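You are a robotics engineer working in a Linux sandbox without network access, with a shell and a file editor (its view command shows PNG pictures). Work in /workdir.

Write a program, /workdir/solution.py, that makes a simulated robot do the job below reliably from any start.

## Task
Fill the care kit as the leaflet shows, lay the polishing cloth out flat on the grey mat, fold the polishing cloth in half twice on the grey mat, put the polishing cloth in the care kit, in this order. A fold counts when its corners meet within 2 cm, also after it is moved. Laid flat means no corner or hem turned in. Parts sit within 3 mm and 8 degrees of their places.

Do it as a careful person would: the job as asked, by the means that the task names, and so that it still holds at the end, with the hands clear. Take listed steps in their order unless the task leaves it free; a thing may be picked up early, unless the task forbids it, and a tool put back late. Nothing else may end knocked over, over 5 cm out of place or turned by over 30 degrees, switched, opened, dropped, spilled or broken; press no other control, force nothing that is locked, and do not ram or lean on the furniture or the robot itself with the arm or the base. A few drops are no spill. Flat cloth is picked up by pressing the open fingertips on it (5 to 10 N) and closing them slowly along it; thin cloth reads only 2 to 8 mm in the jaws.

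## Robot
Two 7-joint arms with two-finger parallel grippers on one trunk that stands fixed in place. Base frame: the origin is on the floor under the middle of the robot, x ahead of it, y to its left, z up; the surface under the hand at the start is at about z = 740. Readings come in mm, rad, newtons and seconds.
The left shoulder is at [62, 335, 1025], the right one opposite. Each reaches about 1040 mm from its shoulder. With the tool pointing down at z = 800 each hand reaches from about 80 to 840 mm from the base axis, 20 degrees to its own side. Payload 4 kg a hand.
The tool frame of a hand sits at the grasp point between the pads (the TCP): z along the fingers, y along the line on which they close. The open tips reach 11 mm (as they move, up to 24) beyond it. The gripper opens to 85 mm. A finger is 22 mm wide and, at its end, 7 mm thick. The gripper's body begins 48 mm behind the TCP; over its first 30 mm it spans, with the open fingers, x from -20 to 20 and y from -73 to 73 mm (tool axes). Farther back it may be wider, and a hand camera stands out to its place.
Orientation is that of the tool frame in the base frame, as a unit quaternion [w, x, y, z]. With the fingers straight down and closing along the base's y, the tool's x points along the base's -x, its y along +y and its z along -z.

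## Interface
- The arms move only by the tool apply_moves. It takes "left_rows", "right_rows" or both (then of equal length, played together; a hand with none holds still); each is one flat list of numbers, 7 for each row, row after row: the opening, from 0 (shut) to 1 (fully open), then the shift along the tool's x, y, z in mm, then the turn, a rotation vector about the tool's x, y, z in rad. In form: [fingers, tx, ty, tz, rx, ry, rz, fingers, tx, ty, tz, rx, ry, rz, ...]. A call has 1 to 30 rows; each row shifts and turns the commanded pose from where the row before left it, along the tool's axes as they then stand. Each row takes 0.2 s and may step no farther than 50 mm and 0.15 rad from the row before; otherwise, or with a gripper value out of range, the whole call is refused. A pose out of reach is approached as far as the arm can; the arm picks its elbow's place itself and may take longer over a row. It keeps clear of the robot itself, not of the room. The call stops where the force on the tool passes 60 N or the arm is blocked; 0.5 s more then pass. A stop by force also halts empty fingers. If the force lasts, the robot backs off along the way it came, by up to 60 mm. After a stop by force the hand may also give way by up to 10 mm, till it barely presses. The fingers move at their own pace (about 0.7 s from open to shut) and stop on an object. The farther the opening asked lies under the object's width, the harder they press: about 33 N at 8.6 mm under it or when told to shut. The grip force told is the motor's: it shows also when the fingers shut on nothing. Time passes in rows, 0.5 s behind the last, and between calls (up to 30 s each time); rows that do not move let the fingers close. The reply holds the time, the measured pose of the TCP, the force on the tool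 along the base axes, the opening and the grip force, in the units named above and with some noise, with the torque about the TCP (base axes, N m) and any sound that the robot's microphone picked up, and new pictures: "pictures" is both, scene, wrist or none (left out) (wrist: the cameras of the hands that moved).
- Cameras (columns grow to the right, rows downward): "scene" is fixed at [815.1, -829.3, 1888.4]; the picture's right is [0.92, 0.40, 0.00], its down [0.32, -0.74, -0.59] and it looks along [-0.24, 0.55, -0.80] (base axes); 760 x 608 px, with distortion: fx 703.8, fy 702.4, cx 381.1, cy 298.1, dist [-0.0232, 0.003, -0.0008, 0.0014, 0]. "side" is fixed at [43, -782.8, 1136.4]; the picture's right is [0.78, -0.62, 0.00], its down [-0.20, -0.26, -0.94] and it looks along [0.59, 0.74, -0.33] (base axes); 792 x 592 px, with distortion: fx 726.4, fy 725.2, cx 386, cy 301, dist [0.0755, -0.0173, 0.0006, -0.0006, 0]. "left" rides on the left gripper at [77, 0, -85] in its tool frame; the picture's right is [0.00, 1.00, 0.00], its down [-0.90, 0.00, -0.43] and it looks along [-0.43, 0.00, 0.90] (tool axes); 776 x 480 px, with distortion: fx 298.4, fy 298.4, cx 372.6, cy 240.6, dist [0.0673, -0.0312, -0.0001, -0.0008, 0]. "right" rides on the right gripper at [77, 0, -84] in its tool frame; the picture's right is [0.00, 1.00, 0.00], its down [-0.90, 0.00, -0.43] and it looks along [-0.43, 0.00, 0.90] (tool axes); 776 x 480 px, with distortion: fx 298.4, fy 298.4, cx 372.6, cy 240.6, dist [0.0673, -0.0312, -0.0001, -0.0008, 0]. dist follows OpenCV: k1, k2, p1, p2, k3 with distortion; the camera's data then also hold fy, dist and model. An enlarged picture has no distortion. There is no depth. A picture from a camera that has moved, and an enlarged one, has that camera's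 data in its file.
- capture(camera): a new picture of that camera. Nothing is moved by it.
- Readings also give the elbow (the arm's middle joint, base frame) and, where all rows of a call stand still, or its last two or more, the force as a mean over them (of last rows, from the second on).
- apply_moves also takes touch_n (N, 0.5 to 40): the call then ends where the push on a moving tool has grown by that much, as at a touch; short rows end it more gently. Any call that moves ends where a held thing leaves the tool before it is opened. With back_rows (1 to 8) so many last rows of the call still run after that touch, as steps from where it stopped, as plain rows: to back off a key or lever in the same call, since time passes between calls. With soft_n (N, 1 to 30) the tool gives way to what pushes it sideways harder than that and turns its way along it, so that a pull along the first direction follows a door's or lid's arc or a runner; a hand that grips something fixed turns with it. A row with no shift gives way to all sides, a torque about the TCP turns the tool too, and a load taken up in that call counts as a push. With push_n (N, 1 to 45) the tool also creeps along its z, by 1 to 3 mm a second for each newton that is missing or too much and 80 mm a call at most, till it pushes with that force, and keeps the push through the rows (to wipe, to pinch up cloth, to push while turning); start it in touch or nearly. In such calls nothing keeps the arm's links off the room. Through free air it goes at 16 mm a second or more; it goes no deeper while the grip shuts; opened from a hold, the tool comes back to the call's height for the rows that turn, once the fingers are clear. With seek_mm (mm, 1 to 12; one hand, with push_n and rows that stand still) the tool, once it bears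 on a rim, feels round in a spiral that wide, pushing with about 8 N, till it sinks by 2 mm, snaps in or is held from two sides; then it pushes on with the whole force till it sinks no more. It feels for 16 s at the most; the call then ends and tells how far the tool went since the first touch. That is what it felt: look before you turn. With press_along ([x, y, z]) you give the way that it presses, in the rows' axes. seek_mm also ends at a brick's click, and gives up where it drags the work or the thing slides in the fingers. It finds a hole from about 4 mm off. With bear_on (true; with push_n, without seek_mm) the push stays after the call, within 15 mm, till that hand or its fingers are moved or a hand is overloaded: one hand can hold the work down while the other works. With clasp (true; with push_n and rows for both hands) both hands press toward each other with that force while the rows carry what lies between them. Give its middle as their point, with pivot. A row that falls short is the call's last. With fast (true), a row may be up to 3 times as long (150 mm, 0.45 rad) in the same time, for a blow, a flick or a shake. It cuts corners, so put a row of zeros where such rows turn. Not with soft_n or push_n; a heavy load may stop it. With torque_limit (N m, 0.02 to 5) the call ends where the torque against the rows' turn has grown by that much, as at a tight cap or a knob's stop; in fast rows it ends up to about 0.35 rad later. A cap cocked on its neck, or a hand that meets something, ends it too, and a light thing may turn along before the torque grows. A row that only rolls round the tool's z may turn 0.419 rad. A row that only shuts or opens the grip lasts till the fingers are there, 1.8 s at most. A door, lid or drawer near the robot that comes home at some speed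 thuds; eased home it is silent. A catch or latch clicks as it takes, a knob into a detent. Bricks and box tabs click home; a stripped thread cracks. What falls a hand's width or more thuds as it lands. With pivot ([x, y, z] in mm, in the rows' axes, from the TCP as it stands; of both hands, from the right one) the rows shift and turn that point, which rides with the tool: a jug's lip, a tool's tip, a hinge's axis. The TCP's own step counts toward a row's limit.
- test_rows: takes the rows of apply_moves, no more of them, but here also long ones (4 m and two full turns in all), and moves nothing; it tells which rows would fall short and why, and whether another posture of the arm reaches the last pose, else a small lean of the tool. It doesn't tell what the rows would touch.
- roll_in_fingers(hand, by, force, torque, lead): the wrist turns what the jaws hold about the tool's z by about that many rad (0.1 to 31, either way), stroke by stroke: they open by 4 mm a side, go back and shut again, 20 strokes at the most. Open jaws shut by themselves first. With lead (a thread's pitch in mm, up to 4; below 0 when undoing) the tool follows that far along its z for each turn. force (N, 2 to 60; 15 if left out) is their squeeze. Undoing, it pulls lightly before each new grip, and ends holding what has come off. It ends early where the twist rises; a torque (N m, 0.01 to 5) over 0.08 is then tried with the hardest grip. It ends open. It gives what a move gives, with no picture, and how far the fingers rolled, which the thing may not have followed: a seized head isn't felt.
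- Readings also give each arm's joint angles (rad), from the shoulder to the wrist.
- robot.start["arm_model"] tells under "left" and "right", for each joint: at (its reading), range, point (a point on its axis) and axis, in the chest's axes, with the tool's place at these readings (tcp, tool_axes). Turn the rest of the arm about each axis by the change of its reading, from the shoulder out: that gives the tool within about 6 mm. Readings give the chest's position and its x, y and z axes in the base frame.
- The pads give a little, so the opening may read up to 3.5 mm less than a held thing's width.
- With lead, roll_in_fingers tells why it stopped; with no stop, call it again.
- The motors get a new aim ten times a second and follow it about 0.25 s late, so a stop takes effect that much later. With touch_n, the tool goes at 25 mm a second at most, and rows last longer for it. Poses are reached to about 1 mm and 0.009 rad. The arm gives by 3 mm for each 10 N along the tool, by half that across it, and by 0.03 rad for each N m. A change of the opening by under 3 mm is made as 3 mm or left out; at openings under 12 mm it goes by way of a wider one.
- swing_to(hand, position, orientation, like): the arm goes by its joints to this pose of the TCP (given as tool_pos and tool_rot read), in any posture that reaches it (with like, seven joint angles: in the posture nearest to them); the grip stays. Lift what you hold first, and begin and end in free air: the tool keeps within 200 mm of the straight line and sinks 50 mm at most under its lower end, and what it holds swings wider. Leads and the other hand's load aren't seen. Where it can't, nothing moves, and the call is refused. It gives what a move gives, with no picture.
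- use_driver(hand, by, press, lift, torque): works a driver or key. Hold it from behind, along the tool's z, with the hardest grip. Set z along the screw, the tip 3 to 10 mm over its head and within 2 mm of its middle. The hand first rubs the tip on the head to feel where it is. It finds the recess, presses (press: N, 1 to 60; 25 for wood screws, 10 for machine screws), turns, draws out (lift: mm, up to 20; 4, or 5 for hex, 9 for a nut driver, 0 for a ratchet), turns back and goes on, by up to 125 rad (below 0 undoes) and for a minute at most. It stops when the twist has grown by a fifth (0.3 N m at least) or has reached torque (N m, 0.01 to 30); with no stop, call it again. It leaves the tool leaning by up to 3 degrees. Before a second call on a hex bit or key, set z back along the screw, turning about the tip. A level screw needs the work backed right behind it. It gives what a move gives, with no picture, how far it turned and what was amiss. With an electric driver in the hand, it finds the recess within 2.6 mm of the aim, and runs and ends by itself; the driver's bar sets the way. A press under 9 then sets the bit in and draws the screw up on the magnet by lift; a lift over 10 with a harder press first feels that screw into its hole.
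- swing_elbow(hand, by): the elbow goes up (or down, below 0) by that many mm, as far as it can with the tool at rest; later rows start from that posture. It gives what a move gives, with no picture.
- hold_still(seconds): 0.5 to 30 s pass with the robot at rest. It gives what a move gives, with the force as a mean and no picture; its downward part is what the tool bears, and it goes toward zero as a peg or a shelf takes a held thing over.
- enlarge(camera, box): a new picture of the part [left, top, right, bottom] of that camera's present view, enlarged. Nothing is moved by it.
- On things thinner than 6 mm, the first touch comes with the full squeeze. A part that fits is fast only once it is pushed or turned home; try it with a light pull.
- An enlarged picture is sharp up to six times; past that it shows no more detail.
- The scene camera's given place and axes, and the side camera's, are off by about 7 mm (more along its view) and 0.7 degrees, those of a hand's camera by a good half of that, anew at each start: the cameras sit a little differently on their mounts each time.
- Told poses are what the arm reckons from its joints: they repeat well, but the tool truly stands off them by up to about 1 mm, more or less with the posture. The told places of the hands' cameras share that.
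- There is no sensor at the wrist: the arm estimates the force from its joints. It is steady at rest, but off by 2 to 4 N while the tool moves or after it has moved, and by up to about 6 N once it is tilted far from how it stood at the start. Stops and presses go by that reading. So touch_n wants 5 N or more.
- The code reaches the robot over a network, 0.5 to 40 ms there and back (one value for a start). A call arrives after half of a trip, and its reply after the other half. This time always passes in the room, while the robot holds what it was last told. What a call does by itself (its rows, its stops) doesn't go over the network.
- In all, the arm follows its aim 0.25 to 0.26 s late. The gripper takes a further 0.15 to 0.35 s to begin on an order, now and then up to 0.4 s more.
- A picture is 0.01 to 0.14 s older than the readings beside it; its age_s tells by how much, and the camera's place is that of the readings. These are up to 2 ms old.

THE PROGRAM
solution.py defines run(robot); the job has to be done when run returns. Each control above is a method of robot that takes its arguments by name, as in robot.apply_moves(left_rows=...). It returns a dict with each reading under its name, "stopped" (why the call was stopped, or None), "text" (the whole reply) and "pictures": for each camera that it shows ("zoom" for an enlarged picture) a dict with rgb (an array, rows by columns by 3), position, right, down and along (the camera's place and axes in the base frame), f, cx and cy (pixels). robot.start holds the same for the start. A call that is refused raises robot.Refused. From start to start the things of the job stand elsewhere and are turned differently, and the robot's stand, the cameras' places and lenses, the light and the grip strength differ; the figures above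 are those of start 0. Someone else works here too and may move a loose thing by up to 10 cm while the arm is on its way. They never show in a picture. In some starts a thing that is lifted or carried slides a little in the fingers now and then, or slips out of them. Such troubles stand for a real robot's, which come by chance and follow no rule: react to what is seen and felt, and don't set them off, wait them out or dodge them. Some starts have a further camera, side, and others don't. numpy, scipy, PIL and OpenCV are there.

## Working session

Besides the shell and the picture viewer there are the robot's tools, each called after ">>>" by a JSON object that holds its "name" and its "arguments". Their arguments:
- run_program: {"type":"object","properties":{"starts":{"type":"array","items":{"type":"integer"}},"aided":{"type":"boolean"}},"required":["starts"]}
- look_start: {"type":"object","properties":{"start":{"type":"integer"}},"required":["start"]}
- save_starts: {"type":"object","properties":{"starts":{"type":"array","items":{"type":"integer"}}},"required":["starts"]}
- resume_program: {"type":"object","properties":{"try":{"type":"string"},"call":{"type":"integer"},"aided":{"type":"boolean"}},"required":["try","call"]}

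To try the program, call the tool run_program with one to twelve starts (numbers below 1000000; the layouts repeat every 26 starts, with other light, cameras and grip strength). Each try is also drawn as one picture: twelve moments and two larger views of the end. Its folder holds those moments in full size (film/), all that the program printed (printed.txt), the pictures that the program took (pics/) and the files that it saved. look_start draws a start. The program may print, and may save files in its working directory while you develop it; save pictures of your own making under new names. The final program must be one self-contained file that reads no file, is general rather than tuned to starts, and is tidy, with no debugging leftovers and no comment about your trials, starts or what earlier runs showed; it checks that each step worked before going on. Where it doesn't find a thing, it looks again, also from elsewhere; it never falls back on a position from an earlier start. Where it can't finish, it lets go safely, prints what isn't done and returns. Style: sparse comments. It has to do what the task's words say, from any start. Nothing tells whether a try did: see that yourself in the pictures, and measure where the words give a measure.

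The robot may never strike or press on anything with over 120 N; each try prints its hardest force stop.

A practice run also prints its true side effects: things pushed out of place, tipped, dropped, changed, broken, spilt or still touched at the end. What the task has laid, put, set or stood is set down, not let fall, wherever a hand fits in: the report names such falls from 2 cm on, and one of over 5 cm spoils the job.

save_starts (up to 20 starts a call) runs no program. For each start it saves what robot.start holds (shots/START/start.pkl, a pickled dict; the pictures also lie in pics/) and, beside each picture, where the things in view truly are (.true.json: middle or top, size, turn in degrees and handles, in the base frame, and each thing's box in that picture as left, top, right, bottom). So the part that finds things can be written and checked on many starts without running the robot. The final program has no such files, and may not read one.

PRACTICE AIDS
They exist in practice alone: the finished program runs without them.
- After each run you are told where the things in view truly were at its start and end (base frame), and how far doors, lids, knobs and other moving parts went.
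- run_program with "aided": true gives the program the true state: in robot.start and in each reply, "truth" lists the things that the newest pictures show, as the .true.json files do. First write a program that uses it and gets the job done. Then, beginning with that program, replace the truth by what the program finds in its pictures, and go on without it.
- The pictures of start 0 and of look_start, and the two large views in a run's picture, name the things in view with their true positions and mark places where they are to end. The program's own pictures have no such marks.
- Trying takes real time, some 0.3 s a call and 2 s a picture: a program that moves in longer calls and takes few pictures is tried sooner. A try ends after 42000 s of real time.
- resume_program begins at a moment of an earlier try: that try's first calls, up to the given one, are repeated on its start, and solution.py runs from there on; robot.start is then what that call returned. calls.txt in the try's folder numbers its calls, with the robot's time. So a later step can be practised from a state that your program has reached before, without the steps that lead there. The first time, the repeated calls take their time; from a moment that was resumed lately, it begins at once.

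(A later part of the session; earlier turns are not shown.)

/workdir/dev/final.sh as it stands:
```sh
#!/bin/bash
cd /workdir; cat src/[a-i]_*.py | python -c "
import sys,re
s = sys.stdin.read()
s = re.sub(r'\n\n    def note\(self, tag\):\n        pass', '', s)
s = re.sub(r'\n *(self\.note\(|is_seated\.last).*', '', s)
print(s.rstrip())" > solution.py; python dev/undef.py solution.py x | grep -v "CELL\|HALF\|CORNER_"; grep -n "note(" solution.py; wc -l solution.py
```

```bash
cd /workdir; cat src/e_cloth_sight.py src/b_view.py; cat dev/w6.py dev/w3.py dev/w0.py dev/wc.py dev/spy.py dev/v0.py dev/e13.py dev/rl.py
```

```text
# ---------------------------------------------------------------- seeing the cloth

CLOTH, CLOTH_SIZE = TABLE + 1, 300.0

Tip = namedtuple("Tip", "place index angle inward")


def yellowness(rgb):
    return (rgb[..., :2].min(2) - rgb[..., 2]) / (rgb.max(2) + 10)


def cloth_mask(views, chart):
    """Where every view that has a clear look shows yellow."""
    least = np.full(chart.points.shape[:2], np.inf)
    for view in views:
        tone = view.sample(yellowness(cv2.GaussianBlur(view.rgb, (0, 0), 0.7)), chart.points)
        least = np.minimum(least, np.where(view.sample(view.clear, chart.points) > 0.99, tone, np.inf))
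    least[np.isinf(least)] = 0
    disc = cv2.getStructuringElement(cv2.MORPH_ELLIPSE, (11, 11))
    core = cv2.dilate(cv2.erode(np.uint8(least > 0.36), np.ones((3, 3))), disc, iterations=2)
    return cv2.morphologyEx(core & (least > 0.2), cv2.MORPH_CLOSE, disc)


class Outline:
    """The cloth's rim as seen from above: a point every millimetre, counter-clockwise."""

    def __init__(self, views, centre, azimuth=0.0):
        chart = Chart(centre, (340, 460), 1.0)
        mask = cloth_mask(views, chart)
        self.inside = chart.points[cv2.distanceTransform(mask, cv2.DIST_L2, 3) > 22] - UP
        rims = cv2.findContours(mask, cv2.RETR_EXTERNAL, cv2.CHAIN_APPROX_NONE)[0]
        rim = max(rims, key=cv2.contourArea, default=None)
        self.area = 0.0 if rim is None else cv2.contourArea(rim) / CLOTH_SIZE ** 2
        if self.area < 0.04:
            raise Trouble("the cloth is not to be seen")
        rim = ndimage.gaussian_filter1d(rim[:, 0].astype(float), 1.2, axis=0, mode="wrap")
        points = chart.place(rim[:, 1], rim[:, 0]) - UP
        if np.cross(points, np.roll(points, -1, 0))[:, 2].sum() < 0:
            points = points[::-1]
        run = np.cumsum(np.linalg.norm(points - np.roll(points, 1, 0), axis=1))
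        self.points = np.stack([np.interp(np.arange(int(run[-1])), run, p, period=run[-1]) for p in points.T], 1)
        self.centre = self.points.mean(0)

        # Sides and corners of the box-like shape, from the far left corner round by the left side.
        self.azimuth = azimuth + wrap(cv2.minAreaRect(self.points[:, :2].astype(np.float32))[2] - azimuth, 90)
        ends = [self.extreme(self.azimuth + 45 + 90 * k) for k in range(4)]
        self.corners = self.points[ends]
        self.sides = [self.between(a, b) for a, b in zip(ends, np.roll(ends, -1))]
        self.lengths = np.linalg.norm(self.corners - np.roll(self.corners, -1, 0), axis=1)

    def extreme(self, azimuth):
        return int(np.argmax(self.points @ heading(azimuth)))

    def along(self, index, steps):
        return unit(self.points[(index + steps) % len(self.points)] - self.points[index])

    def between(self, first, last):
        return np.roll(self.points, -first, 0)[:(last - first) % len(self.points) + 1]

    def middle(self, side):
        points = self.sides[side]
        return points[len(points) // 2]

    def tips(self, scale=18):
        ahead, behind = (np.roll(self.points, s, 0) - self.points for s in (-scale, scale))
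        angle = np.degrees(np.arctan2(np.cross(ahead, behind)[:, 2], (ahead * behind).sum(1))) % 360
        sharpest = ndimage.minimum_filter1d(angle, 2 * scale, mode="wrap")
        return [Tip(self.points[i], i, angle[i], unit(unit(ahead[i]) + unit(behind[i])))
                for i in np.flatnonzero((angle == sharpest) & (angle < 128))]

    def breadth(self, tip):
        """The angle that the rim makes well behind a tip; a corner that lies doubled is narrow."""
        ways = [self.points[(tip.index + 90 * s) % len(self.points)] - self.points[(tip.index + 15 * s) % len(self.points)] for s in (-1, 1)]
        return (bearing(ways[0]) - bearing(ways[1])) % 360

    def ends(self, ahead):
        """Left and right end of the far (1) or near (-1) edge; a ripple's tip stands out ahead, not aside."""
        return [self.points[self.extreme(self.azimuth + SIDE[hand] * (90 - 28 * ahead))] for hand in HANDS]

    def line(self, side):
        """A point on the side's middle part and the unit vector along it."""
        points = self.sides[side]
        points = points[len(points) // 5:len(points) - len(points) // 5]
        return points.mean(0), unit(np.arange(len(points)) @ (points - points.mean(0)))

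    def is_open(self):
        """All four corners are out; ripples may remain."""
        return self.area > 0.83 and self.lengths.min() > 225

    def is_sharp(self, corner):
        return any(tip.angle < 112 and norm(tip.place - self.corners[corner]) < 5 for tip in self.tips())

    def is_flat(self):
        return self.area > 0.92 and self.lengths.min() > 277 and all(map(self.is_sharp, range(4)))

    def is_strip(self):
        """Halves that miss each other make the shape longer or wider."""
        return self.area > 0.44 and 280 < self.lengths[::2].min() and (self.lengths < (313, 158, 313, 158)).all()

    def is_square(self):
        return 0.21 < self.area < 0.266 and 122 < self.lengths.min() and self.lengths.max() < 161


# ---------------------------------------------------------------- pictures

class View:
    """A picture with its camera; `mount` is the camera's (shared, refined) mounting error."""

    def __init__(self, picture, mount, tool=None):
        self.rgb = np.asarray(picture["rgb"], np.float32)
        self.focal = vec(picture["f"], picture.get("fy", picture["f"]))
        self.centre = vec(picture["cx"], picture["cy"])
        self.dist = vec(*picture.get("dist", [0] * 5))
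        self.told_place = vec(*picture["position"])
        self.told_axes = np.array([picture[k] for k in ("right", "down", "along")], float).T
        self.mount = mount
        self.clear = np.ones(self.rgb.shape[:2], np.float32)
        if tool is not None:
            self.hide_hand(*tool)

    def pose(self, mount=None):
        mount = self.mount if mount is None else mount
        return (self.told_place + self.told_axes @ mount[:3],
                self.told_axes @ Rotation.from_rotvec(mount[3:] / 300).as_matrix())

    def distort(self, x, y):
        k1, k2, p1, p2, k3 = self.dist
        r2 = np.minimum(x * x + y * y, 2.6)
        gain = 1 + r2 * (k1 + r2 * (k2 + r2 * k3))
        return (x * gain + 2 * p1 * x * y + p2 * (r2 + 2 * x * x),
                y * gain + p1 * (r2 + 2 * y * y) + 2 * p2 * x * y)

    def project(self, points):
        place, axes = self.pose()
        q = (points - place) @ axes
        depth = np.maximum(q[..., 2], 1.0)
        x, y = np.clip(q[..., 0] / depth, -20, 20), np.clip(q[..., 1] / depth, -20, 20)
        return np.stack(self.distort(x, y), -1) * self.focal + self.centre

    def rays(self, pixels):
        seen = (pixels - self.centre) / self.focal
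        ideal = seen.copy()
        for _ in range(12):
            ideal += seen - np.stack(self.distort(ideal[..., 0], ideal[..., 1]), -1)
        return np.concatenate([ideal, np.ones_like(ideal[..., :1])], -1)

    def hit(self, rays, z, mount=None):
        place, axes = self.pose(mount)
        way = rays @ axes.T
        return place + way * ((z - place[2]) / np.minimum(way[..., 2], -1e-3))[..., None]

    def pixel_size(self, points):
        place, axes = self.pose()
        return (points - place) @ axes[:, 2] / self.focal[0]

    def sample(self, image, points):
        """Values of an image of this view at a 2-D array of points in the room."""
        uv = self.project(points).astype(np.float32)
        return cv2.remap(image, uv[..., 0], uv[..., 1], cv2.INTER_LINEAR, borderValue=0)

    def hide(self, corners):
        outline = cv2.convexHull(np.clip(self.project(corners), -3000, 3000).astype(np.int32))
        cv2.fillConvexPoly(self.clear, outline, 0.0)

    def hide_hand(self, place, axes, width):
        tip, half = tip_length(width), width / 2
        boxes = [(22, -45, 45, -75, -50)]
        for s in (1, -1):
            boxes += [(13, s * (half - 1.5), s * (half + 10), tip - 42, tip + 1.5),
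                      (16, s * (half - 1.5), s * (half + 20), tip - 62, tip - 36),
                      (18, s * max(half - 18, 0), s * (half + 30), -75, tip - 54)]
        for x, y0, y1, z0, z1 in boxes:
            self.hide(place + np.array([[a, b, c] for a in (-x, x) for b in (y0, y1) for c in (z0, z1)]) @ axes.T)


class Chart:
    """A level grid of points; rows run along `yaw`, columns to the left of it."""

    def __init__(self, centre, half, cell, yaw=0.0):
        self.cell, self.ahead, self.left = cell, heading(yaw), heading(yaw + 90)
        self.origin = centre - self.ahead * half[0] - self.left * half[1]
        self.points = self.place(*np.mgrid[:int(2 * half[0] / cell) + 1, :int(2 * half[1] / cell) + 1])

    def place(self, row, col):
        return self.origin + self.cell * (np.multiply.outer(row, self.ahead) + np.multiply.outer(col, self.left))


def peak(image):
    return np.unravel_index(np.argmax(image), image.shape)


class Enough(Exception): pass
V = {}
_reached = Folder.reached
def reached(self, stage, cloth):
    r = _reached(self, stage, cloth)
    if stage: log('   reached', stage, bool(r))
    if not r and (stage > 1 and stage > self.stage and stage != 3 or self.arms.reply['t'] > LIMIT) or stage and self.arms.reply['t'] > LIMIT + 30: raise Enough()
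    return r or stage == 3 and stage > self.stage
Folder.reached = reached
def put_down(self):
    log('   MISHAP'); raise Enough()
Folder.put_down = put_down
_go = Arms.go
def go(self, *a, **k):
    try: return _go(self, *a, **k)
    except Trouble as e: log('   MISHAP', repr(e)[:170]); raise
Arms.go = go
_note = Folder.note
def note(self, tag):
    _note(self, tag)
    if tag in ('shut', 'free'):
        p = self.arms.goal['right']; snap(self.arms, level(p.place, TABLE + 15) + vec(0, 50, 0) * (tag == 'free'), 60 if tag == 'shut' else 140)
Folder.note = note
for name in ('brush', 'trail', 'stroke'): traced(Folder, name)
LIMIT = 260
def run(robot):
    robot = Spy(robot); arms = Arms(robot); mat, kit, views = survey(arms); f = Folder(arms, mat, kit); log(V)
    try:
        f.put_away(); log('DONE', arms.reply['t'], tc()[0].tolist())
    except (Trouble, Enough) as e:
        log('TROUBLE', repr(e)); say(arms, 'trouble', *HANDS)
PATIENCE = 750
_reached = Folder.reached
def reached(self, stage, cloth):
    r = _reached(self, stage, cloth)
    if stage: log('   reached', stage, bool(r))
    return r
Folder.reached = reached
_go = Arms.go
def go(self, *a, **k):
    try: return _go(self, *a, **k)
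    except Trouble as e: log('   MISHAP', repr(e)[:170]); raise
Arms.go = go
for name in ('brush', 'trail', 'stroke', 'put_away'): traced(Folder, name)
_run = run
def run(robot):
    robot = Spy(robot); _run(robot); log('END', robot.n, cloth_truth())

_note = Folder.note
def note(self, tag):
    if tag == 'shut': self.arms.robot.capture(camera='right')
    _note(self, tag)
    if tag == 'shut': log('      F', [self.arms.read(h, 'contact_force') for h in HANDS])
Folder.note = note
_survey = survey
def survey(arms):
    mat, kit, views = _survey(arms); log('cal', ints(mat), TRUTH['grey mat_top']['top'], arms.mounts); return mat, kit, views
def note(self, tag):
    log('   ', tag, widths(self.arms), ints(tc()[0]))
Folder.note = note
Packer.note = lambda self, tag: log('   ', tag)
def part_truth(part):
    t = TRUTH.get(part.name)
    return t and (vec(*t['centre']), t['tilt'])
def seen_line(part, s):
    t = part_truth(part)
    if s is None or t is None: return f"{part.colour} seen={s is not None} true={t}"
    return f"{part.colour} at {ints(s.foot)} err={s.foot + s.axis * part.height / 2 - t[0]} tilt={math.degrees(math.acos(np.clip(s.axis[2], -1, 1))):.0f}/{t[1]} s={s.score:.2f}"
def ptrace(name, after=None):
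    old = getattr(Packer, name)
    def new(self, *a, **k):
        if after is None: log(f"[{self.arms.robot.n}] t={self.arms.reply['t']} {name}", *[x.colour if isinstance(x, Part) else f"{x.hand[0]} az={x.azimuth:.0f} lean={x.lean} room={x.room:.0f}" for x in a if isinstance(x, (Part, Grip))])
        r = old(self, *a, **k)
        if after: after(self, r, *a, **k)
        return r
    setattr(Packer, name, new)
for name in ('search', 'shift', 'insert'): ptrace(name)
ptrace('__init__', lambda self, r, *a: [log('  survey', seen_line(p, s)) for p, s in self.seen.items()])
for name in ('inspect', 'search'): ptrace(name, lambda self, r, part, *a: log(f'  [{self.arms.robot.n}] saw', seen_line(part, self.seen[part])))
ptrace('take', lambda self, r, part, grip: log('   took', widths(self.arms), part_truth(part)))
_is_seated = is_seated
def is_seated(part, views, foot):
    r = _is_seated(part, views, foot); t = part_truth(part); log('   seated', part.colour, r, *is_seated.last, 'true', t[0] - foot - UP * part.height / 2, t[1]); return r
def ints(a): return np.round(a).astype(int).tolist()
def tc():
    c = TRUTH['polishing cloth']; return np.array(c['own_corners'], float), c
def cloth_truth():
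    if 'polishing cloth' not in TRUTH: return ''
    C, c = tc(); P = C[:, :2]
    return f"T {ints(P)} open={c['lies_open']} top={c['top_z']:.0f} max={max(norm(a - b) for a in P for b in P):.0f}"
def traced(cls, name, after=None):
    old = getattr(cls, name, None)
    if old is None: return
    def new(self, *a, **k):
        if after is None: log(f"[{self.arms.robot.n}] t={self.arms.reply['t']} {name}")
        r = old(self, *a, **k)
        if after: after(self, r, *a, **k)
        return r
    setattr(cls, name, new)
def widths(arms): return ' '.join(f"{h[0]}={arms.read(h, 'grip_width')}/{arms.read(h, 'finger_force'):.0f}" for h in HANDS)
def seen(self, o, *a, **k): log(f"  [{self.arms.robot.n}] see A={o.area:.3f} L={ints(o.lengths)} tips={[int(t.angle) for t in o.tips()]}", cloth_truth())
for name in ('spread', 'tug', 'shake_out', 'put_down', 'fold_once', 'fold_twice', 'stow', 'flatten', 'untuck'): traced(Folder, name)
traced(Folder, 'look', seen); traced(Folder, 'stow', seen)
traced(Folder, 'pinch', lambda self, r, grip, width, *a, **k: log('   pinch', width, widths(self.arms)))
# ---- development only
import os, pickle, time
TRUTH = {}
np.set_printoptions(precision=1, suppress=True, linewidth=200)
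def log(*a):
    with open("log.txt", "a") as f: print(*a, file=f)
def startno(): return int(re.search(r"start(\d+)", os.getcwd())[1])
def say(arms, tag, *hands):
    r = arms.reply
    log(f"[{arms.robot.n}] t={r['t']} {tag}", *[f"| {h[0]} p={r[h+'_tool_pos']} F={r[h+'_contact_force']} w={r[h+'_grip_width']} gf={r[h+'_finger_force']}" for h in hands])
def snap(arms, centre, half=170):
    c = arms.robot.start['pictures'].get('side')
    if c is None: return
    d = centre - c["position"]; z = d @ c["along"]; u, v = c["cx"] + c["f"] * d @ c["right"] / z, c["cy"] + c["f"] * d @ c["down"] / z
    k = half * c["f"] / z; H, W = c["rgb"].shape[:2]
    try: arms.robot.enlarge(camera='side', box=[int(max(0, u - k)), int(max(0, v - k * .78)), int(min(W, u + k)), int(min(H, v + k * .78))])
    except Exception as e: log('snap', e)
class Spy:
    def __init__(self, robot): self.robot, self.start, self.n, self.Refused = robot, robot.start, 0, robot.Refused; self.note(robot.start, 'start')
    def note(self, r, name):
        for t in r.get("truth") or []: TRUTH[t["name"] + ("_top" if "top" in t else "")] = t
        extra = [l[:260] for l in r["text"].split("\n") if not l.startswith(("left_", "right_", "chest", "t:")) and "joints allow" not in l and l.strip() and name not in ('start', 'enlarge', 'capture')]
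        if extra: log(f"    <{self.n}>", *extra)
        if r.get("pictures") and name != 'enlarge':
            slim = {k: v for k, v in r.items() if k != 'pictures'}
            slim['pictures'] = {c: {k: v for k, v in p.items() if k != 'rgb'} for c, p in r['pictures'].items()}
            pickle.dump((slim, dict(TRUTH)), open(f"r{self.n:03d}.pkl", "wb"))
    def __getattr__(self, name):
        def call(**kw):
            r = getattr(self.robot, name)(**kw); self.n += 1; self.note(r, name); return r
        return call
def resumed(robot, text):
    robot = Spy(robot); arms = Arms(robot)
    m = eval(re.search(r"cal (\[.*?\]) (\[.*?\])", text)[2]); M = eval(re.search(r"(\{'left.*?\})", text)[1], {'array': np.array})
    for h in HANDS: arms.mounts[h][:] = M[h]; arms.goal[h] = arms.goal[h]._replace(width=85 if arms.goal[h].width > 84 else arms.goal[h].width)
    log(text); mat = Frame(m[0] + 0.5, m[1], 0); return arms, Folder(arms, mat, Frame(mat.x + 92, mat.y - 322, 0))
def snap(arms, centre, half=170, cam='side'):
    if cam not in CAMS:
        try: CAMS[cam] = arms.robot.capture(camera=cam)['pictures'][cam]
        except Exception: CAMS[cam] = None
    c = CAMS[cam]
    if c is None: return
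    d = centre - c["position"]; z = d @ c["along"]; u, v = c["cx"] + c["f"] * d @ c["right"] / z, c["cy"] + c["f"] * d @ c["down"] / z
    k = half * c["f"] / z; H, W = c["rgb"].shape[:2]
    arms.robot.enlarge(camera=cam, box=[int(max(0, u - k)), int(max(0, v - k * .78)), int(min(W, u + k)), int(min(H, v + k * .78))])
CAMS = {}
def variant():
    """Counts the runs of this solution, so that several resumes in a row try several variants."""
    mine = int(os.path.basename(os.getcwd())[:3]) if os.path.basename(os.getcwd())[:3].isdigit() else 0
    return mine - FIRST
def run(robot):
    arms, f = resumed(robot, CAL); V = {**BASE, **VARIANTS[variant() % len(VARIANTS)]}; log(os.getcwd(), V); mat, kit = f.mat, f.kit
    sq = f.look()
    T, E = sq.corners[2], sq.corners[0]; d0 = bearing(E - T); log(ints(T), d0)
    def tell(tag, centre=None):
        C = tc()[0]
        log(f'[{arms.robot.n}]', tag, widths(arms), arms.read('right', 'contact_force'), ints(C), 'rel3', ints((C - C[3])[:3, :2]), 'max', int(max(norm(a - b) for a in C for b in C)), [t['centre'] for n, t in TRUTH.items() if n == 'care kit'])
    def watch(p, az=-80): return {'left': Pose(level(p, TABLE + 190) - heading(az) * 250, aim(az, 62), 85)}
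    def at(point, d, z, w=0, tilt=0):
        return {'right': touching(level(point, CLOTH + z), turn(heading(d - 90), tilt) @ aim(d - 90, V['lean']), w)}
    pin = T + heading(d0) * V['pin']; W = V['pin'] + 14
    def grip(z, w, pin=pin, d=d0, floor=0): return at(pin - heading(d) * w / 2, d, z + floor, w, math.degrees(math.asin(V['thick'] / (max(w, 14) + 6))))
    arms.go({**grip(90, W), **watch(T + vec(0, 30, 0))})
    f.pinch(grip, W, grip(45, W), press=V['press'], pace=3); arms.robot.capture(camera='left'); tell('shut')
    H = V['h']; way = kit.at(-140, 95) - pin
    pts = [(pin - heading(d0) * 35, d0, 18), (pin - heading(d0) * 45 - heading(d0 + 40) * 40, d0 + 12, 38), (kit.at(-140, 125), 82, H), (kit.at(-138, 55), 86, H), (kit.at(-136, -15), 88, H - 5), (kit.at(-165, -55), 76, 36), (kit.at(-187, -78), 66, 14)]
    for i, (p, d, z) in enumerate(pts):
        arms.go({**at(p, d, z), **watch(level(p) + vec(0, 30, 0))}, step=V['step'], pictures='wrist'); tell(f'p{i}')
        if i in (2, 3, 4, 6): snap(arms, level(p, TABLE + 20) + vec(0, 80, 0), 150)
    pin2 = kit.at(-185, -74)
    arms.go({**grip(3, 0, pin2, 66, 5), 'step': 6}, *(grip(1, w, pin2, 66, 5) for w in (0, 8, 16, 24, 32, 32, 32)), {**grip(40, 32, pin2, 66, 5), 'step': 10}, grip(140, 60, pin2, 66, 5), pictures='wrist'); tell('free')
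    snap(arms, kit.at(-150, 0, TABLE + 10), 150)
    o = Outline(f.look_in_kit(), kit.at(-150, 0, KIT_FLOOR + 2), kit.yaw); tell('end'); log(ints(kit.local(o.corners)), o.area, o.lengths)
BASE = dict(pin=40, thick=1.5, press=5, lean=6, h=52, step=15)
VARIANTS = [{}]
# prints a run's log from fold 1 on, with the corners relative to the bottom one
import sys, re, glob, numpy as np
for d in sorted(sum((glob.glob(f'/workdir/runs/{a}*') for a in sys.argv[1:]), [])):
    print('==', d[-12:]); on = False
    for l in open(d + '/log.txt'):
        on = on or l.rstrip().endswith(('fold_once', 'fold_twice', 'stow')) or 'MISHAP' in l
        if not on: continue
        m = re.search(r'\[\[[-\d., \[\]]*\]\]', l)
        if m and len(eval(m[0])) == 4:
            C = np.array(eval(m[0]), float)[:, :2]; mx = max(np.linalg.norm(a - b) for a in C for b in C)
            r = ''.join(f'({a:3.0f},{b:3.0f})' for a, b in ((C - C[2])[[3, 0, 1]] if mx < 150 else [C[0] - C[1], C[3] - C[2]]))
            l = l[:m.start()] + f'{C[2].astype(int).tolist()} {r} max={mx:.0f}'
        print(re.sub(r'tips=\[.*?\]', '', l.rstrip())[:170])
```

```bash
cd /workdir; cat src/g_parts.py; ls runs | tail -20; nproc
```

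```text
# ---------------------------------------------------------------- filling the kit

Grip = namedtuple("Grip", "hand azimuth lean room useful")

INSERTING = 50, 25              # azimuth and lean of the right hand at the sockets
RIGHTING_LEAN = 55              # a toppled part is taken at this lean and turned by a right angle


def upright(seen):
    return seen.axis[2] > 0.7


def grasp(part, seen, axes):
    """The open hand round the part."""
    width = 2 * part.radius
    if abs(seen.axis[2]) > 0.7:
        point = seen.foot + seen.axis * (part.grip if upright(seen) else part.height - part.grip)
        return Pose(point - axes[:, 2] * (tip_length(width) - 1), axes, width + 16)
    point = seen.foot + seen.axis * min(part.grip, part.height / 2 + 2) - UP * min(part.radius - 2.5, 10)
    return touching(point, axes, width)._replace(width=width + 16)


def workable(hand, pose):
    return in_reach(hand, pose) and in_reach(hand, pose._replace(place=level(pose.place, TABLE + 125)))


def room(pose, obstacles):
    """The hand's least level distance from upright cylinders (x, y, top, radius) that reach up to it."""
    tip, half = tip_length(pose.width), pose.width / 2
    points = [(x, s * (half + y), tip - z) for x in (-12, 12) for s in (1, -1) for y, z in ((0, 0), (9, 0), (10, 20), (18, 40), (28, 62))]
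    points += [(x, y, z) for x, z, wide in ((-22, -48, 45), (22, -48, 45), (60, -75, 25), (102, -80, 25), (-45, -80, 35), (-75, -110, 30))
               for y in (-wide, 0, wide)]
    points = pose.place + np.array(points) @ pose.axes.T
    gaps = np.linalg.norm(points[:, None, :2] - obstacles[:, :2], axis=2) - obstacles[:, 3]
    return float(np.min(gaps, where=points[:, 2:] < obstacles[:, 2] + 6, initial=99))


class Packer:
    """Only the right hand reaches the sockets; what is too far for it, the left hand brings nearer."""

    def __init__(self, arms, mat, kit, views):
        self.arms, self.mat, self.kit = arms, mat, kit
        self.seated, self.hand, self.taken, self.mishaps = [], "right", None, 0
        views = [*views, arms.look({"left": Pose(vec(570, mat.y + 400, TABLE + 300), aim(0, 28))})["left"]]
        self.seen = {part: locate(part, views, mat.at(50, 370), (290, 220), kit) for part in PARTS}
        self.note_cloth(views)

    def note_cloth(self, views):
        chart = Chart(self.mat.at(z=CLOTH + 6), (260, 360), 2.0)
        self.cloth = chart.points[::4, ::4][cloth_mask(views, chart)[::4, ::4] > 0]

    def socket(self, part, z=KIT_FLOOR):
        return self.kit.at(*SOCKETS[PARTS.index(part), :2], z)

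    def empty(self):
        return [i for i, part in enumerate(PARTS) if part not in self.seated]

    def obstacles(self, but):
        rim = [(x, y) for x in (-262, 40) for y in range(-105, 106, 15)] + [(x, y) for y in (-112, 112) for x in range(-260, 41, 15)]
        rows = [[*self.kit.at(x, y, KIT_RIM), 2] for x, y in rim]
        for part, seen in self.seen.items():
            if seen and part is not but:
                for share in (0.25, 0.75):
                    middle = seen.foot + seen.axis * part.height * share
                    rows.append([*middle[:2], seen.foot[2] + sink(part, -seen.axis), part.radius])
        return np.array(rows)

    def rest(self, hand):
        place = self.mat.at(-150, 0) if hand == "right" else self.mat.at(-170, 0)
        return {hand: Pose(vec(max(place[0], 450), 570 if hand == "left" else -290, TABLE + 250), aim(0, 22), 85)}

    def call(self, hand):
        """Clears the table's middle for one hand."""
        self.hand, other = hand, HANDS[hand == "left"]
        if norm(self.arms.goal[other].place - self.rest(other)[other].place) > 10:
            self.arms.go(*self.arms.risen(other), self.rest(other))
        self.arms.ease()

    # Looking

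    def search(self, part):
        """Looks over the whole table, from other places each time."""
        arms, mat = self.arms, self.mat
        for back, height in ((-130, 300), (-40, 330), (-170, 230)):
            views = []
            for y, azimuth in ((0, 0), (130, 15), (-110, -15)):
                views += arms.look(*arms.risen(*HANDS, height=170), {
                    hand: Pose(level(vec(max(470, mat.x + back), np.clip(mat.y, -40, 30) + SIDE[hand] * 210 + 30 + y), TABLE + height), aim(azimuth, 25), 85)
                    for hand in HANDS}).values()
            self.note_cloth(views)
            self.kit = track_kit(views[1::2], self.kit, self.empty()) or self.kit
            found = []
            for x, y, half in ((50, 380, (290, 210)), (-45, 0, (190, 200)), (-45, -330, (190, 160))):
                if not any(seen.score > SURE for seen in found):
                    found += filter(None, [locate(part, views, mat.at(x, y), half, self.kit)])
            self.seen[part] = max(found, key=lambda seen: seen.score, default=None)
            if self.seen[part]:
                return
        raise Trouble(f"the {part.name} is not to be seen")

    def viewpoints(self, hand, point):
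        """Two or three poses in reach from which the point is seen near and aslant."""
        for offset in (0, -40, 40, -80, 80, -110):
            for lean in (25, 44):
                azimuth = bearing(point - SHOULDER[hand]) + offset
                ahead, aside = heading(azimuth), heading(azimuth + 90)
                aside *= np.sign(aside @ vec(-1, 0.5, 0))
                poses = [Pose(level(point, TABLE + 125) - ahead * back + aside * out, aim(azimuth, max(lean, least)), 85)
                         for back, out, least in ((160, 0, 33), (85, 70, 0), (110, -100, 0))]
                if all(in_reach(hand, pose) for pose in poses[:2]):
                    return [pose for pose in poses if in_reach(hand, pose)]
        raise Blocked("a part cannot be looked at")

    def inspect(self, part, hand):
        """Finds the part and its neighbours anew from close by."""
        point, views = self.seen[part].foot, []
        self.call(hand)
        for pose in self.viewpoints(hand, point):
            views.append(self.arms.look(*self.arms.risen(hand), {hand: pose})[hand])
            self.seen[part] = locate(part, views, point, (130, 130), self.kit) if len(views) > 1 else None
            if self.seen[part] and self.seen[part].score > SURE:
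                break
        for other, seen in self.seen.items():
            if other is not part and other not in self.seated and seen and norm(seen.foot - point) < 180:
                found = locate(other, views, seen.foot, (110, 110), self.kit)
                self.seen[other] = found if found and found.score > SURE else seen

    def check_sockets(self, parts):
        arms, kit = self.arms, self.kit
        self.call("right")
        views = [arms.look(*arms.risen("right"), {"right": Pose(kit.at(-125, y, TABLE + 150), aim(kit.yaw + 20, 25), 85)})["right"] for y in (-70, 20)]
        self.kit = track_kit(views, kit, [i for i, part in enumerate(PARTS) if part not in parts]) or kit
        self.seated = [part for part in parts if is_seated(part, views, self.socket(part))]
        self.seen.update({part: Sighting(self.socket(part), UP, 1.0) for part in parts})

    # Planning

    def choose_grip(self, part, seen):
        """The hand and attitude that leave room round the part; a useful grip can insert it or, if toppled, right it."""
        obstacles, options = self.obstacles(part), []
        for hand in HANDS:
            radial = bearing(seen.foot - SHOULDER[hand])
            around = radial + np.arange(-100, 101, 10)
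            if upright(seen):
                attitudes = [(azimuth, lean) for lean in {"left": (20, 32, 44), "right": INSERTING[1:]}[hand] for azimuth in around]
            elif seen.axis[2] < -0.7:
                attitudes = [(azimuth, RIGHTING_LEAN) for azimuth in around]
            else:
                footward = bearing(-seen.axis)
                attitudes = [(footward, RIGHTING_LEAN)] + [(footward + flip, lean) for flip in (0, 180) for lean in (25, 10, -10)]
            for azimuth, lean in attitudes:
                pose, askew = grasp(part, seen, aim(azimuth, lean)), abs(wrap(azimuth - radial))
                if askew < 105 and workable(hand, pose):
                    gap = room(pose, obstacles)
                    useful = hand == "right" if upright(seen) else lean == RIGHTING_LEAN
                    merit = min(gap, 22) + 4 * min(gap - 6, 0) + 16 * useful - 0.05 * askew - 0.15 * abs(lean - 25) * upright(seen)
                    options.append((merit, Grip(hand, wrap(azimuth), lean, gap, useful)))
        return max(options, default=(0, None))[1]

    def free_spot(self, part, grip):
        """A bare place from which the part can be taken usefully; gives the part's pose there, the hand's and its azimuth."""
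        hand, seen, others = grip.hand, self.seen[part], self.obstacles(part)
        held, righting = grasp(part, seen, aim(grip.azimuth, grip.lean)), grip.lean == RIGHTING_LEAN

        def merit(spot):
            bare = min(np.linalg.norm(self.cloth[:, :2] - spot[:2], axis=1).min(initial=200),
                       (np.linalg.norm(others[:, :2] - spot[:2], axis=1) - others[:, 3]).min() - 25) - part.radius
            y = self.mat.local(spot)[1] - MAT_HALF
            return min(bare, 45) + 3 * min(bare - 15, 0) + 8 * (y > 0) - 15 * (abs(y) < part.radius + 4) - 0.05 * abs(spot[0] - 530)

        best = -np.inf, None
        for spot in sorted((self.mat.at(x, y) for x in range(-175, -20, 25) for y in range(80, 340, 25)), key=merit, reverse=True):
            for offset in (-90, 90, -75, 75) if righting else (0, -30, 30, -60, 60, -85, 85, -100, 100):
                azimuth = bearing(spot - SHOULDER[hand]) + SIDE[hand] * offset
                axes = aim(azimuth, grip.lean - 90 * righting)
                spin = axes @ held.axes.T
                axis = spin @ seen.axis
                goal = Sighting(spot + UP * sink(part, axis) - level(axis) * part.height / 2, axis, 1.0)
                pose = Pose(goal.foot + spin @ (held.place - seen.foot), axes, held.width)
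                onward = all(workable(hand, pose._replace(axes=aim(azimuth, lean))) for lean in (grip.lean, grip.lean - 45 * righting)) \
                    and workable(hand, pose) and self.choose_grip(part, goal)
                gap = min(room(pose, others), onward.room, 20) - 25 * (not onward.useful) if onward else -np.inf
                if gap > 12:
                    return goal, pose, azimuth
                best = max(best, (gap, (goal, pose, azimuth)), key=lambda option: option[0])
        if best[1] is None:
            raise Trouble(f"there is no free place for the {part.name}")
        return best[1]

    # Handling

    def take(self, part, grip):
        arms, hand, width = self.arms, grip.hand, 2 * part.radius
        pose = grasp(part, self.seen[part], aim(grip.azimuth, grip.lean))
        arms.go({hand: pose._replace(place=level(pose.place, TABLE + 125))}, {hand: pose._replace(place=pose.place + UP * 45), "step": 25},
                {hand: pose, "step": 14}, {hand: Pose()}, {hand: Pose(width=width + 3)}, {hand: Pose(width=width - 7 - 3 * (part.colour == "black")), "rows": 2},
                {hand: Pose(), "rows": 2})
        if not arms.holds(hand) or arms.pose(hand).width > width + 4:
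            raise Slipped(f"the {part.name} was missed")
        self.taken = arms.goal[hand]

    def carry(self, part, hand, *poses, clear=0.0):
        """Legs that lift the part just over all that is in the way and take it to above the poses."""
        now, base = self.arms.goal[hand], self.seen[part].foot[2] - sink(part, self.seen[part].axis)
        track = np.linspace(now.place[:2], poses[-1].place[:2], 40)
        things = np.vstack([self.obstacles(part), np.c_[self.cloth[:, :2], np.tile((TABLE + 32, 0), (len(self.cloth), 1))]])
        gaps = np.linalg.norm(things[:, None, :2] - track, axis=2).min(1) - things[:, 3]
        top = things[gaps < part.radius + 40, 2].max(initial=max(base, TABLE + clear)) + 10
        z = max(now.place[2], self.taken.place[2] - base + top)
        return [{hand: Pose(level(now.place, z)), "step": 18}] + [{hand: Pose(level(pose.place, z), pose.axes)} for pose in poses]

    def move(self, hand, *legs, **options):
        return self.arms.go(*legs, step=30, holding=[hand], **options)

    def let_go(self, part, hand):
        arms = self.arms
        arms.go({hand: Pose(width=2 * part.radius + 9), "rows": 2}, {hand: Pose(), "rows": 2}, {hand: arms.moved(hand, UP * 36), "step": 14},
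                *arms.risen(hand))

    def set_down(self, part, hand, place):
        self.move(hand, {hand: Pose(place + UP * 18), "step": 20})
        self.move(hand, {hand: Pose(place - UP * 4), "step": 6}, touch_n=6)
        self.let_go(part, hand)

    def shift(self, part, grip):
        """Brings the part to a free place, and rights it on the way if the grip allows."""
        hand = grip.hand
        goal, pose, azimuth = self.free_spot(part, grip)
        self.take(part, grip)
        turning = [Pose(pose.place, aim(azimuth, grip.lean))] * (grip.lean == RIGHTING_LEAN)
        self.move(hand, *self.carry(part, hand, *turning, pose, clear=50 * len(turning)))
        self.set_down(part, hand, pose.place)
        self.seen[part] = goal

    def line_up(self, part, sag, approach=False):
        """Holds the part before its socket and looks at both; gives the way from the part's foot to the hand."""
        arms, hand = self.arms, "right"
        for attempt in range(3):
            kit, axes = self.kit, aim(self.kit.yaw + INSERTING[0], INSERTING[1])
            reach = grasp(part, Sighting(np.zeros(3), UP, 1.0), axes).place + UP * sag
            before = Pose(self.socket(part, INSERT_TOP + 22) - heading(kit.yaw) * 70 + reach, axes)
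            self.move(hand, *(self.carry(part, hand, before) if approach and not attempt else []), {hand: before, "step": 20})
            view = arms.look({hand: Pose()}, holding=[hand])[hand]
            self.kit = track_kit([view], kit, self.empty()) or kit
            if norm(self.kit.at() - kit.at()) < 15:
                break
        place = arms.pose(hand).place
        return place - foot_in_hand(part, view, place - reach, unit(level(axes[:, 0])))

    def insert(self, part, grip):
        """An early touch means that the part has slid down in the fingers; one that won't go in is taken back."""
        arms, hand, sag = self.arms, "right", 0.0

        def depth():
            return INSERT_TOP + reach[2] - arms.pose(hand).place[2]

        self.take(part, grip)
        for attempt in range(2):
            reach = self.line_up(part, sag, attempt == 0)
            self.move(hand, {hand: Pose(self.socket(part, INSERT_TOP + 22) + reach), "step": 24}, {hand: Pose(self.socket(part, INSERT_TOP + 14) + reach)})
            self.move(hand, {hand: Pose(self.socket(part, KIT_FLOOR - 3) + reach), "step": 5}, touch_n=8)
            self.note(f"inhand {reach - grasp(part, Sighting(np.zeros(3), UP, 1.0), arms.goal[hand].axes).place} depth {depth():.1f}")
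            if depth() > -2.5:
                break
            sag -= depth()
            self.move(hand, {hand: arms.moved(hand, UP * 22), "step": 12})
        press = {"push_n": 10, "press_along": (arms.goal[hand].axes.T @ -UP).tolist()}
        if -2.5 < depth() < 12:
            self.move(hand, {hand: Pose(), "rows": 5}, **press)
        if -2.5 < depth() < 4:
            self.move(hand, {hand: Pose(), "rows": 8}, seek_mm=5, **press)
        if depth() < 4:
            self.move(hand, {hand: arms.moved(hand, UP * 25), "step": 12})
            self.move(hand, *self.carry(part, hand, self.taken))
            self.set_down(part, hand, self.taken.place)
        else:
            self.let_go(part, hand)
            self.check_sockets(self.seated + [part])

    def advance(self, part):
        for other, seen in self.seen.items():
            if seen is None or other is part and not self.choose_grip(part, seen):
                self.search(other)
        before = self.seen[part]
        grip = self.choose_grip(part, before)
        if grip is None:
            raise Trouble(f"the {part.name} is out of reach")
        self.inspect(part, grip.hand)
        seen = self.seen[part]
        again = seen and self.choose_grip(part, seen)
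        if again and again.hand == grip.hand and norm(seen.foot - before.foot) < 40:
            (self.insert if upright(seen) and again.useful and seen.foot[2] < TABLE + 3 else self.shift)(part, again)

    def recover(self, part):
        """A lost part is sought below the hand and, every other time, on the whole table; near its socket, it may have gone in."""
        below = level(self.arms.goal[self.hand].place, TABLE)
        self.mishaps += 1
        self.seen[part] = Sighting(below, UP, 0.0) if self.mishaps % 2 else None
        self.arms.release()
        if norm(below - self.socket(part)) < 100:
            self.check_sockets(self.seated + [part])

    def fill(self):
        mishap = False
        while len(self.seated) < len(PARTS):
            self.arms.check_time()
            try:
                (self.recover if mishap else self.advance)(PARTS[self.empty()[0]])
                mishap = False
            except (Slipped, Blocked):
                mishap = True

    def note(self, tag):
        pass

079_start521
079_start522
079_start524
079_start526
079_start527
079_start528
079_start529
079_start534
079_start535
079_start539
079_start543
080_start511
081_start520
081_start521
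081_start522
081_start524
081_start527
081_start528
081_start534
081_start539
2
```

```bash
cd /workdir; python dev/rl.py 081; dev/final.sh
```

```text
== 081_start520
   MISHAP Slipped('the right hand lost its hold')
   MISHAP
TROUBLE Enough()
[15] t=53.6 trouble | l p=[341.9, 37.5, 1086.0] F=[0.7, 0.1, 0.4] w=2.0 gf=32.1 | r p=[342.2, -158.4, 1085.6] F=[1.0, -1.3, 0.1] w=0.0 gf=22.7
== 081_start521
[21] t=71.0 fold_once
    <22> left hand out of reach, approached as far as the arm can: row 9 (row 9: the arm would meet the other arm; short by 25.0 mm and 0.0 rad)
    <23> left hand out of reach, approached as far as the arm can: row 1 (row 1: the arm would meet the other arm; short by 41.0 mm and 0.0 rad)
   pinch 42 l=2.0/38 r=2.7/6
    lean 32 l=2.0/38 r=2.7/6 [857, -139] ( -7,262)( -7,258) max=401
  [30] see A=0.485 L=[299, 148, 299, 150]  T [854, 46] ( -8,  5)( -5, 16) max=309
   reached 2 True
[30] t=113.5 fold_twice
   pinch 58 l=2.7/38 r=2.0/38
    bare 0.00 l=2.7/38 r=2.0/38 [854, 45] (  2,  2)( -6, 20) max=264
    tail [691. 112.   3.] l=2.7/38 r=2.0/38 [715, 99] ( -1,  3)(-12, 17) max=158
    ironed l=85.3/0 r=85.3/0 [716, 101] (-12, 18)(  7, 15)( 10,  3) max=27
  [40] see A=0.245 L=[146, 147, 140, 140]  T [715, 101] (-12, 18)( 11, 16)( 12,  4) max=28
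   reached 3 True
[40] t=145.1 stow
   pinch 54 l=85.3/0 r=3.1/4
    shut l=85.3/0 r=3.1/4 [715, 102] (-12, 17)( 13, 15)( 12,  4) max=27
    tow l=85.3/0 r=3.1/4 [671, 27] (-19, 10)( 17, 22)(  9,  8) max=38
    tow l=85.3/0 r=3.1/4 [663, -62] (-21,  5)( 12, 25)(  7,  9) max=39
    tow l=85.3/0 r=3.1/4 [665, -148] (-21,  4)(  6, 24)(  5, 10) max=34
    tow l=85.3/0 r=3.1/3 [678, -230] (-18,  6)( 19, -2)(  3,  1) max=38
    tow l=85.3/0 r=3.1/4 [676, -260] (-17,  9)( 28, 22)(  6,  5) max=47
    free l=85.3/0 r=23.5/0 [676, -260] (-17,  9)( 28, 21)(  6,  6) max=47
  [54] see A=0.263 L=[168, 146, 133, 147]  T [676, -260] (-17,  9)( 28, 21)(  6,  6) max=47
   reached 4 False
TROUBLE Enough()
[54] t=172.7 trouble | l p=[607.2, 418.9, 999.8] F=[0.5, 2.3, -0.2] w=85.3 gf=0.2 | r p=[617.0, -402.3, 960.3] F=[1.0, -1.2, 0.1] w=85.3 gf=0.1
== 081_start522
[19] t=69.8 fold_once
   pinch 42 l=1.9/43 r=1.9/43
    lean 24 l=1.9/43 r=1.9/43 [802, -140] (  4,261)(  1,258) max=402
    <22> left hand out of reach, approached as far as the arm can: row 4 (row 4: the arm would meet the other arm; short by 14.0 mm and 0.0 rad)
  [26] see A=0.484 L=[301, 149, 304, 141]  T [804, 51] ( -3,  4)( -6,  2) max=306
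   reached 2 True
[26] t=90.8 fold_twice
   pinch 58 l=2.4/42 r=3.5/5
    bare 0.00 l=2.4/43 r=3.5/4 [804, 51] (  0,  2)( -9,  5) max=263
    tail [697.  92.  -1.] l=2.4/43 r=1.6/43 [723, 91] ( -1,  2)(-10,  4) max=168
    ironed l=85.6/1 r=85.3/0 [727, 94] ( -3,  7)( 25,-12)( -2, -7) max=34
  [36] see A=0.261 L=[165, 147, 146, 142]  T [727, 94] ( -4,  7)( 28,-12)( -4, -7) max=37
   reached 3 False
[36] t=122.5 stow
   pinch 54 l=85.3/0 r=3.5/5
    shut l=85.3/0 r=3.5/5 [727, 94] ( -4,  7)( 29,-13)( -7, -9) max=39
    tow l=85.3/0 r=3.5/5 [656, 26] ( -4,  2)( 34, -1)(  1,-13) max=38
    tow l=85.3/0 r=3.5/4 [625, -63] ( -5,  0)( 33,  7)(  4,-13) max=39
    tow l=85.3/0 r=3.5/5 [606, -152] ( -4, -1)( 37, 15)(  9,-11) max=44
    tow l=85.3/0 r=3.5/5 [609, -227] ( -3, -2)( 41,  4)( 10,-17) max=44
    tow l=85.3/0 r=3.5/5 [606, -244] ( -4, -2)( 39,  2)(  7,-18) max=43
    free l=85.3/0 r=23.5/0 [606, -244] ( -4, -2)( 39,  2)(  7,-18) max=43
  [50] see A=0.269 L=[166, 144, 138, 150]  T [606, -244] ( -4, -2)( 39,  2)(  7,-18) max=43
   reached 4 False
TROUBLE Enough()
[50] t=152.7 trouble | l p=[554.4, 419.0, 1000.3] F=[0.0, -0.7, 0.6] w=85.3 gf=0.2 | r p=[567.8, -403.1, 960.4] F=[-0.5, 0.6, 0.6] w=85.3 gf=0.1
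== 081_start524
[21] t=72.7 fold_once
   pinch 42 l=3.7/4 r=2.4/5
    lean 20 l=3.7/4 r=2.4/5 [756, -84] (-11,262)(-11,260) max=401
  [27] see A=0.489 L=[300, 148, 301, 145]  T [751, 103] (  0,  2)( -1, -1) max=302
   reached 2 True
[27] t=96.3 fold_twice
   pinch 58 l=4.1/3 r=1.7/27
    bare 0.00 l=4.1/3 r=1.7/27 [751, 103] (  0,  1)( -5,  8) max=259
    tail [653. 157.   1.] l=2.7/27 r=1.4/27 [679, 152] (  0,  1)( -7,  7) max=157
    ironed l=85.3/0 r=85.3/1 [679, 159] ( -5,  9)(-17,  8)(-21,  7) max=22
  [38] see A=0.240 L=[142, 149, 150, 140]  T [679, 160] ( -7,  9)(-16,  7)(-21,  7) max=22
   reached 3 True
[38] t=134.9 stow
   pinch 54 l=85.3/0 r=2.7/27
    shut l=85.3/0 r=2.7/27 [678, 161] ( -6,  9)(-15,  7)(-19,  7) max=20
    tow l=85.3/0 r=2.7/26 [626, 86] ( -9,  5)(-12, -3)(-17, -6) max=18
    tow l=85.3/0 r=2.7/27 [603, -2] ( -9,  3)(-12, -6)(-16, -9) max=18
    tow l=85.3/0 r=2.7/27 [585, -84] ( -9,  1)( -9, -7)(-13,-11) max=17
    tow l=85.3/0 r=2.7/27 [586, -173] ( -5,  0)( -4, -5)( -8, -7) max=11
    tow l=85.3/0 r=2.7/26 [590, -198] ( -6, -1)( -7,-10)(-12,-13) max=18
    free l=85.3/0 r=23.5/0 [590, -198] ( -6, -1)( -7,-10)(-12,-12) max=17
  [52] see A=0.258 L=[150, 145, 151, 145]  T [590, -198] ( -6, -1)( -7,-10)(-12,-12) max=17
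   reached 4 True
DONE 163.2 [590, -198] ( -6, -1)( -7,-10)(-12,-12) max=17
== 081_start527
[22] t=75.8 fold_once
   pinch 42 l=2.7/4 r=2.4/3
    lean 10 l=2.7/4 r=2.4/3 [706, -192] (  0,262)( -1,259) max=401
  [28] see A=0.487 L=[299, 146, 301, 146]  T [702, 33] (  1,  1)( -2, -4) max=302
   reached 2 True
[28] t=100.3 fold_twice
   pinch 58 l=4.8/3 r=4.4/3
    bare 0.00 l=4.8/3 r=4.4/2 [702, 33] ( -1, -1)( -6,  1) max=259
    tail [601.  63.   0.] l=3.2/21 r=2.4/21 [626, 66] ( -1, -2)( -7,  1) max=153
    ironed l=85.2/1 r=85.2/1 [626, 68] ( -5,  3)( -1, -9)(-20, -7) max=21
  [38] see A=0.258 L=[141, 148, 161, 144]  T [626, 68] ( -5,  3)( -3, -9)(-21, -6) max=22
   reached 3 True
[38] t=131.4 stow
   pinch 54 l=84.8/0 r=2.7/20
    shut l=84.8/0 r=2.7/20 [626, 68] ( -5,  4)( -4, -9)(-22, -7) max=23
    tow l=84.8/0 r=2.7/21 [571, -1] ( -6,  1)(  0,-10)(-16,-16) max=23
    tow l=84.8/0 r=2.7/21 [550, -86] ( -6, -1)(  3,-11)(-12,-20) max=23
    tow l=84.8/0 r=2.7/21 [536, -169] ( -5, -2)(  4,-11)(-11,-20) max=23
    tow l=84.8/0 r=2.7/21 [539, -271] ( -4, -2)(  6, -3)( -9, -7) max=16
    tow l=84.8/0 r=2.7/21 [549, -287] ( -5, -2)(  2,-13)(-15,-21) max=26
    free l=84.8/0 r=24.0/0 [549, -286] ( -4, -2)(  3,-14)(-14,-21) max=25
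  [52] see A=0.259 L=[146, 141, 149, 148]  T [549, -286] ( -4, -2)(  3,-14)(-14,-21) max=25
   reached 4 False
TROUBLE Enough()
[52] t=161.3 trouble | l p=[456.0, 369.4, 1000.1] F=[1.6, -0.6, -0.3] w=84.8 gf=0.0 | r p=[465.6, -453.9, 959.8] F=[0.9, -0.3, 0.4] w=84.8 gf=0.1
== 081_start528
[20] t=66.3 fold_once
   pinch 42 l=2.4/6 r=2.1/44
    lean 28 l=2.4/6 r=2.1/44 [804, -90] ( -3,260)( -3,258) max=400
  [26] see A=0.485 L=[297, 150, 303, 146]  T [803, 103] (  2,  1)( -2, -3) max=301
   reached 2 True
[26] t=101.5 fold_twice
   pinch 58 l=3.3/7 r=3.6/10
    bare 0.00 l=3.3/7 r=3.6/10 [803, 103] (  0,  1)( -5,  3) max=256
    tail [688. 157.   1.] l=3.3/8 r=3.6/9 [712, 156] ( -1,  2)( -6,  2) max=155
    ironed l=85.2/1 r=85.2/0 [711, 160] ( -6,  3)(  6, -5)(  4, -7) max=14
  [37] see A=0.251 L=[147, 150, 151, 136]  T [711, 160] ( -6,  3)(  6, -5)(  2, -7) max=14
   reached 3 True
[37] t=141.7 stow
   pinch 54 l=85.2/0 r=3.3/6
    shut l=85.2/0 r=3.3/6 [710, 160] ( -6,  3)(  6, -8)(  2,-11) max=16
    tow l=85.2/0 r=3.3/5 [657, 90] ( -6,  0)( 10, -8)(  8,-13) max=19
    tow l=85.2/0 r=3.3/5 [636, 2] ( -6, -2)( 12, -6)( 11,-11) max=19
    tow l=85.2/0 r=3.3/5 [628, -85] ( -6, -2)( 12, -4)( 11, -9) max=18
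    tow l=85.2/0 r=3.3/6 [635, -173] ( -3,  0)( 17, -2)( 13, -7) max=20
    tow l=85.2/0 r=3.3/6 [638, -186] ( -4, -3)( 15,-11)( 11,-16) max=21
    free l=85.2/0 r=24.0/0 [638, -186] ( -4, -2)( 15,-11)( 11,-15) max=21
  [51] see A=0.263 L=[141, 147, 145, 147]  T [638, -186] ( -4, -2)( 15,-11)( 11,-15) max=21
   reached 4 True
DONE 170.3 [638, -186] ( -4, -2)( 15,-11)( 11,-15) max=21
== 081_start534
[20] t=75.2 fold_once
   pinch 42 l=2.0/22 r=2.0/22
    lean 16 l=2.0/22 r=2.0/22 [701, -42] ( -3,261)( -4,260) max=403
  [26] see A=0.478 L=[298, 146, 301, 142]  T [701, 179] ( -1,  4)( -2,  0) max=301
   reached 2 True
[26] t=97.4 fold_twice
   pinch 58 l=3.2/22 r=7.2/8
    bare 0.00 l=3.2/22 r=7.2/8 [701, 179] (  0,  3)( -7,  8) max=258
    tail [601. 206.   4.] l=3.2/21 r=7.2/7 [628, 206] ( -1,  3)( -8,  7) max=155
    ironed l=85.5/0 r=85.2/0 [628, 208] ( -5,  9)(  6,  5)(  3, -2) max=14
  [37] see A=0.242 L=[139, 147, 147, 146]  T [628, 209] ( -5,  9)(  7,  4)(  1, -2) max=13
   reached 3 True
[37] t=139.3 stow
   pinch 54 l=85.2/0 r=2.9/22
    shut l=85.2/0 r=2.9/22 [628, 209] ( -6,  9)(  8,  3)(  1, -3) max=15
    tow l=85.2/0 r=2.9/22 [568, 130] ( -7,  5)(  9,  3)(  3, -5) max=16
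    tow l=85.2/0 r=2.9/22 [545, 42] ( -8,  3)(  9,  3)(  4, -6) max=17
    tow l=85.2/0 r=2.9/22 [526, -46] ( -8,  2)( 10,  5)(  6, -2) max=18
    tow l=85.2/0 r=2.9/22 [528, -125] ( -5,  0)( 14, -1)(  4,-10) max=19
    tow l=85.2/0 r=2.9/22 [526, -144] ( -5,  0)( 14, -2)(  3,-10) max=19
    free l=85.2/0 r=24.1/0 [526, -144] ( -4,  0)( 14, -2)(  4,-10) max=18
  [51] see A=0.252 L=[147, 146, 135, 151]  T [526, -144] ( -4,  0)( 14, -2)(  4,-10) max=18
   reached 4 True
DONE 168.8 [526, -144] ( -4,  0)( 14, -2)(  4,-10) max=18
== 081_start539
[26] t=93.5 fold_once
   pinch 42 l=2.9/4 r=2.0/8
    lean 42 l=2.9/4 r=2.0/8 [818, -38] ( 27,256)( 22,250) max=396
    <30> left hand out of reach, approached as far as the arm can: row 12 (row 12: the arm would meet the other arm; short by 7.0 mm and 0.017 rad)
    <31> left hand out of reach, approached as far as the arm can: row 1 (row 1: the arm would meet the other arm; short by 13.0 mm and 0.052 rad)
    <32> left hand out of reach, approached as far as the arm can: row 1 (row 1: the arm would meet the other arm; short by 11.0 mm and 0.035 rad)
    <33> left hand out of reach, approached as far as the arm can: row 1 (row 1: the arm would meet the other arm; short by 12.0 mm and 0.035 rad)
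    <34> left hand out of reach, approached as far as the arm can: row 1 (row 1: the arm would meet the other arm; short by 12.0 mm and 0.035 rad)
    <35> left hand out of reach, approached as far as the arm can: row 1 (row 1: the arm would meet the other arm; short by 12.0 mm and 0.035 rad)
    <36> left hand out of reach, approached as far as the arm can: row 1 (row 1: the arm would meet the other arm; short by 12.0 mm and 0.035 rad)
   MISHAP Blocked('a pose is out of reach')
   MISHAP
TROUBLE Enough()
[36] t=117.4 trouble | l p=[501.1, 159.9, 803.4] F=[1.8, 0.9, 0.5] w=2.0 gf=31.9 | r p=[744.8, 49.3, 785.5] F=[-3.5, -1.6, 1.6] w=2.0 gf=7.7
unused local y0 in hide_hand
unused local y1 in hide_hand
unused local z0 in hide_hand
unused local z1 in hide_hand
unused local outlines in calibrate
unused local frames in calibrate
unused local chart in candidates
unused local depth in telltale
unused local run in __init__
unused local s in split
unused local pictures in look
unused local change in facing
unused local tip in room
unused local half in room
unused local back in search
unused local height in search
unused local azimuth in search
unused local lean in viewpoints
unused local ahead in viewpoints
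unused local arms in check_sockets
unused local back in look
unused local splay in edge_grips
unused local lean in apart
unused local lack in tug
unused local out in tug
unused local arms in look_in_kit
unused local x in survey
1557 solution.py
```

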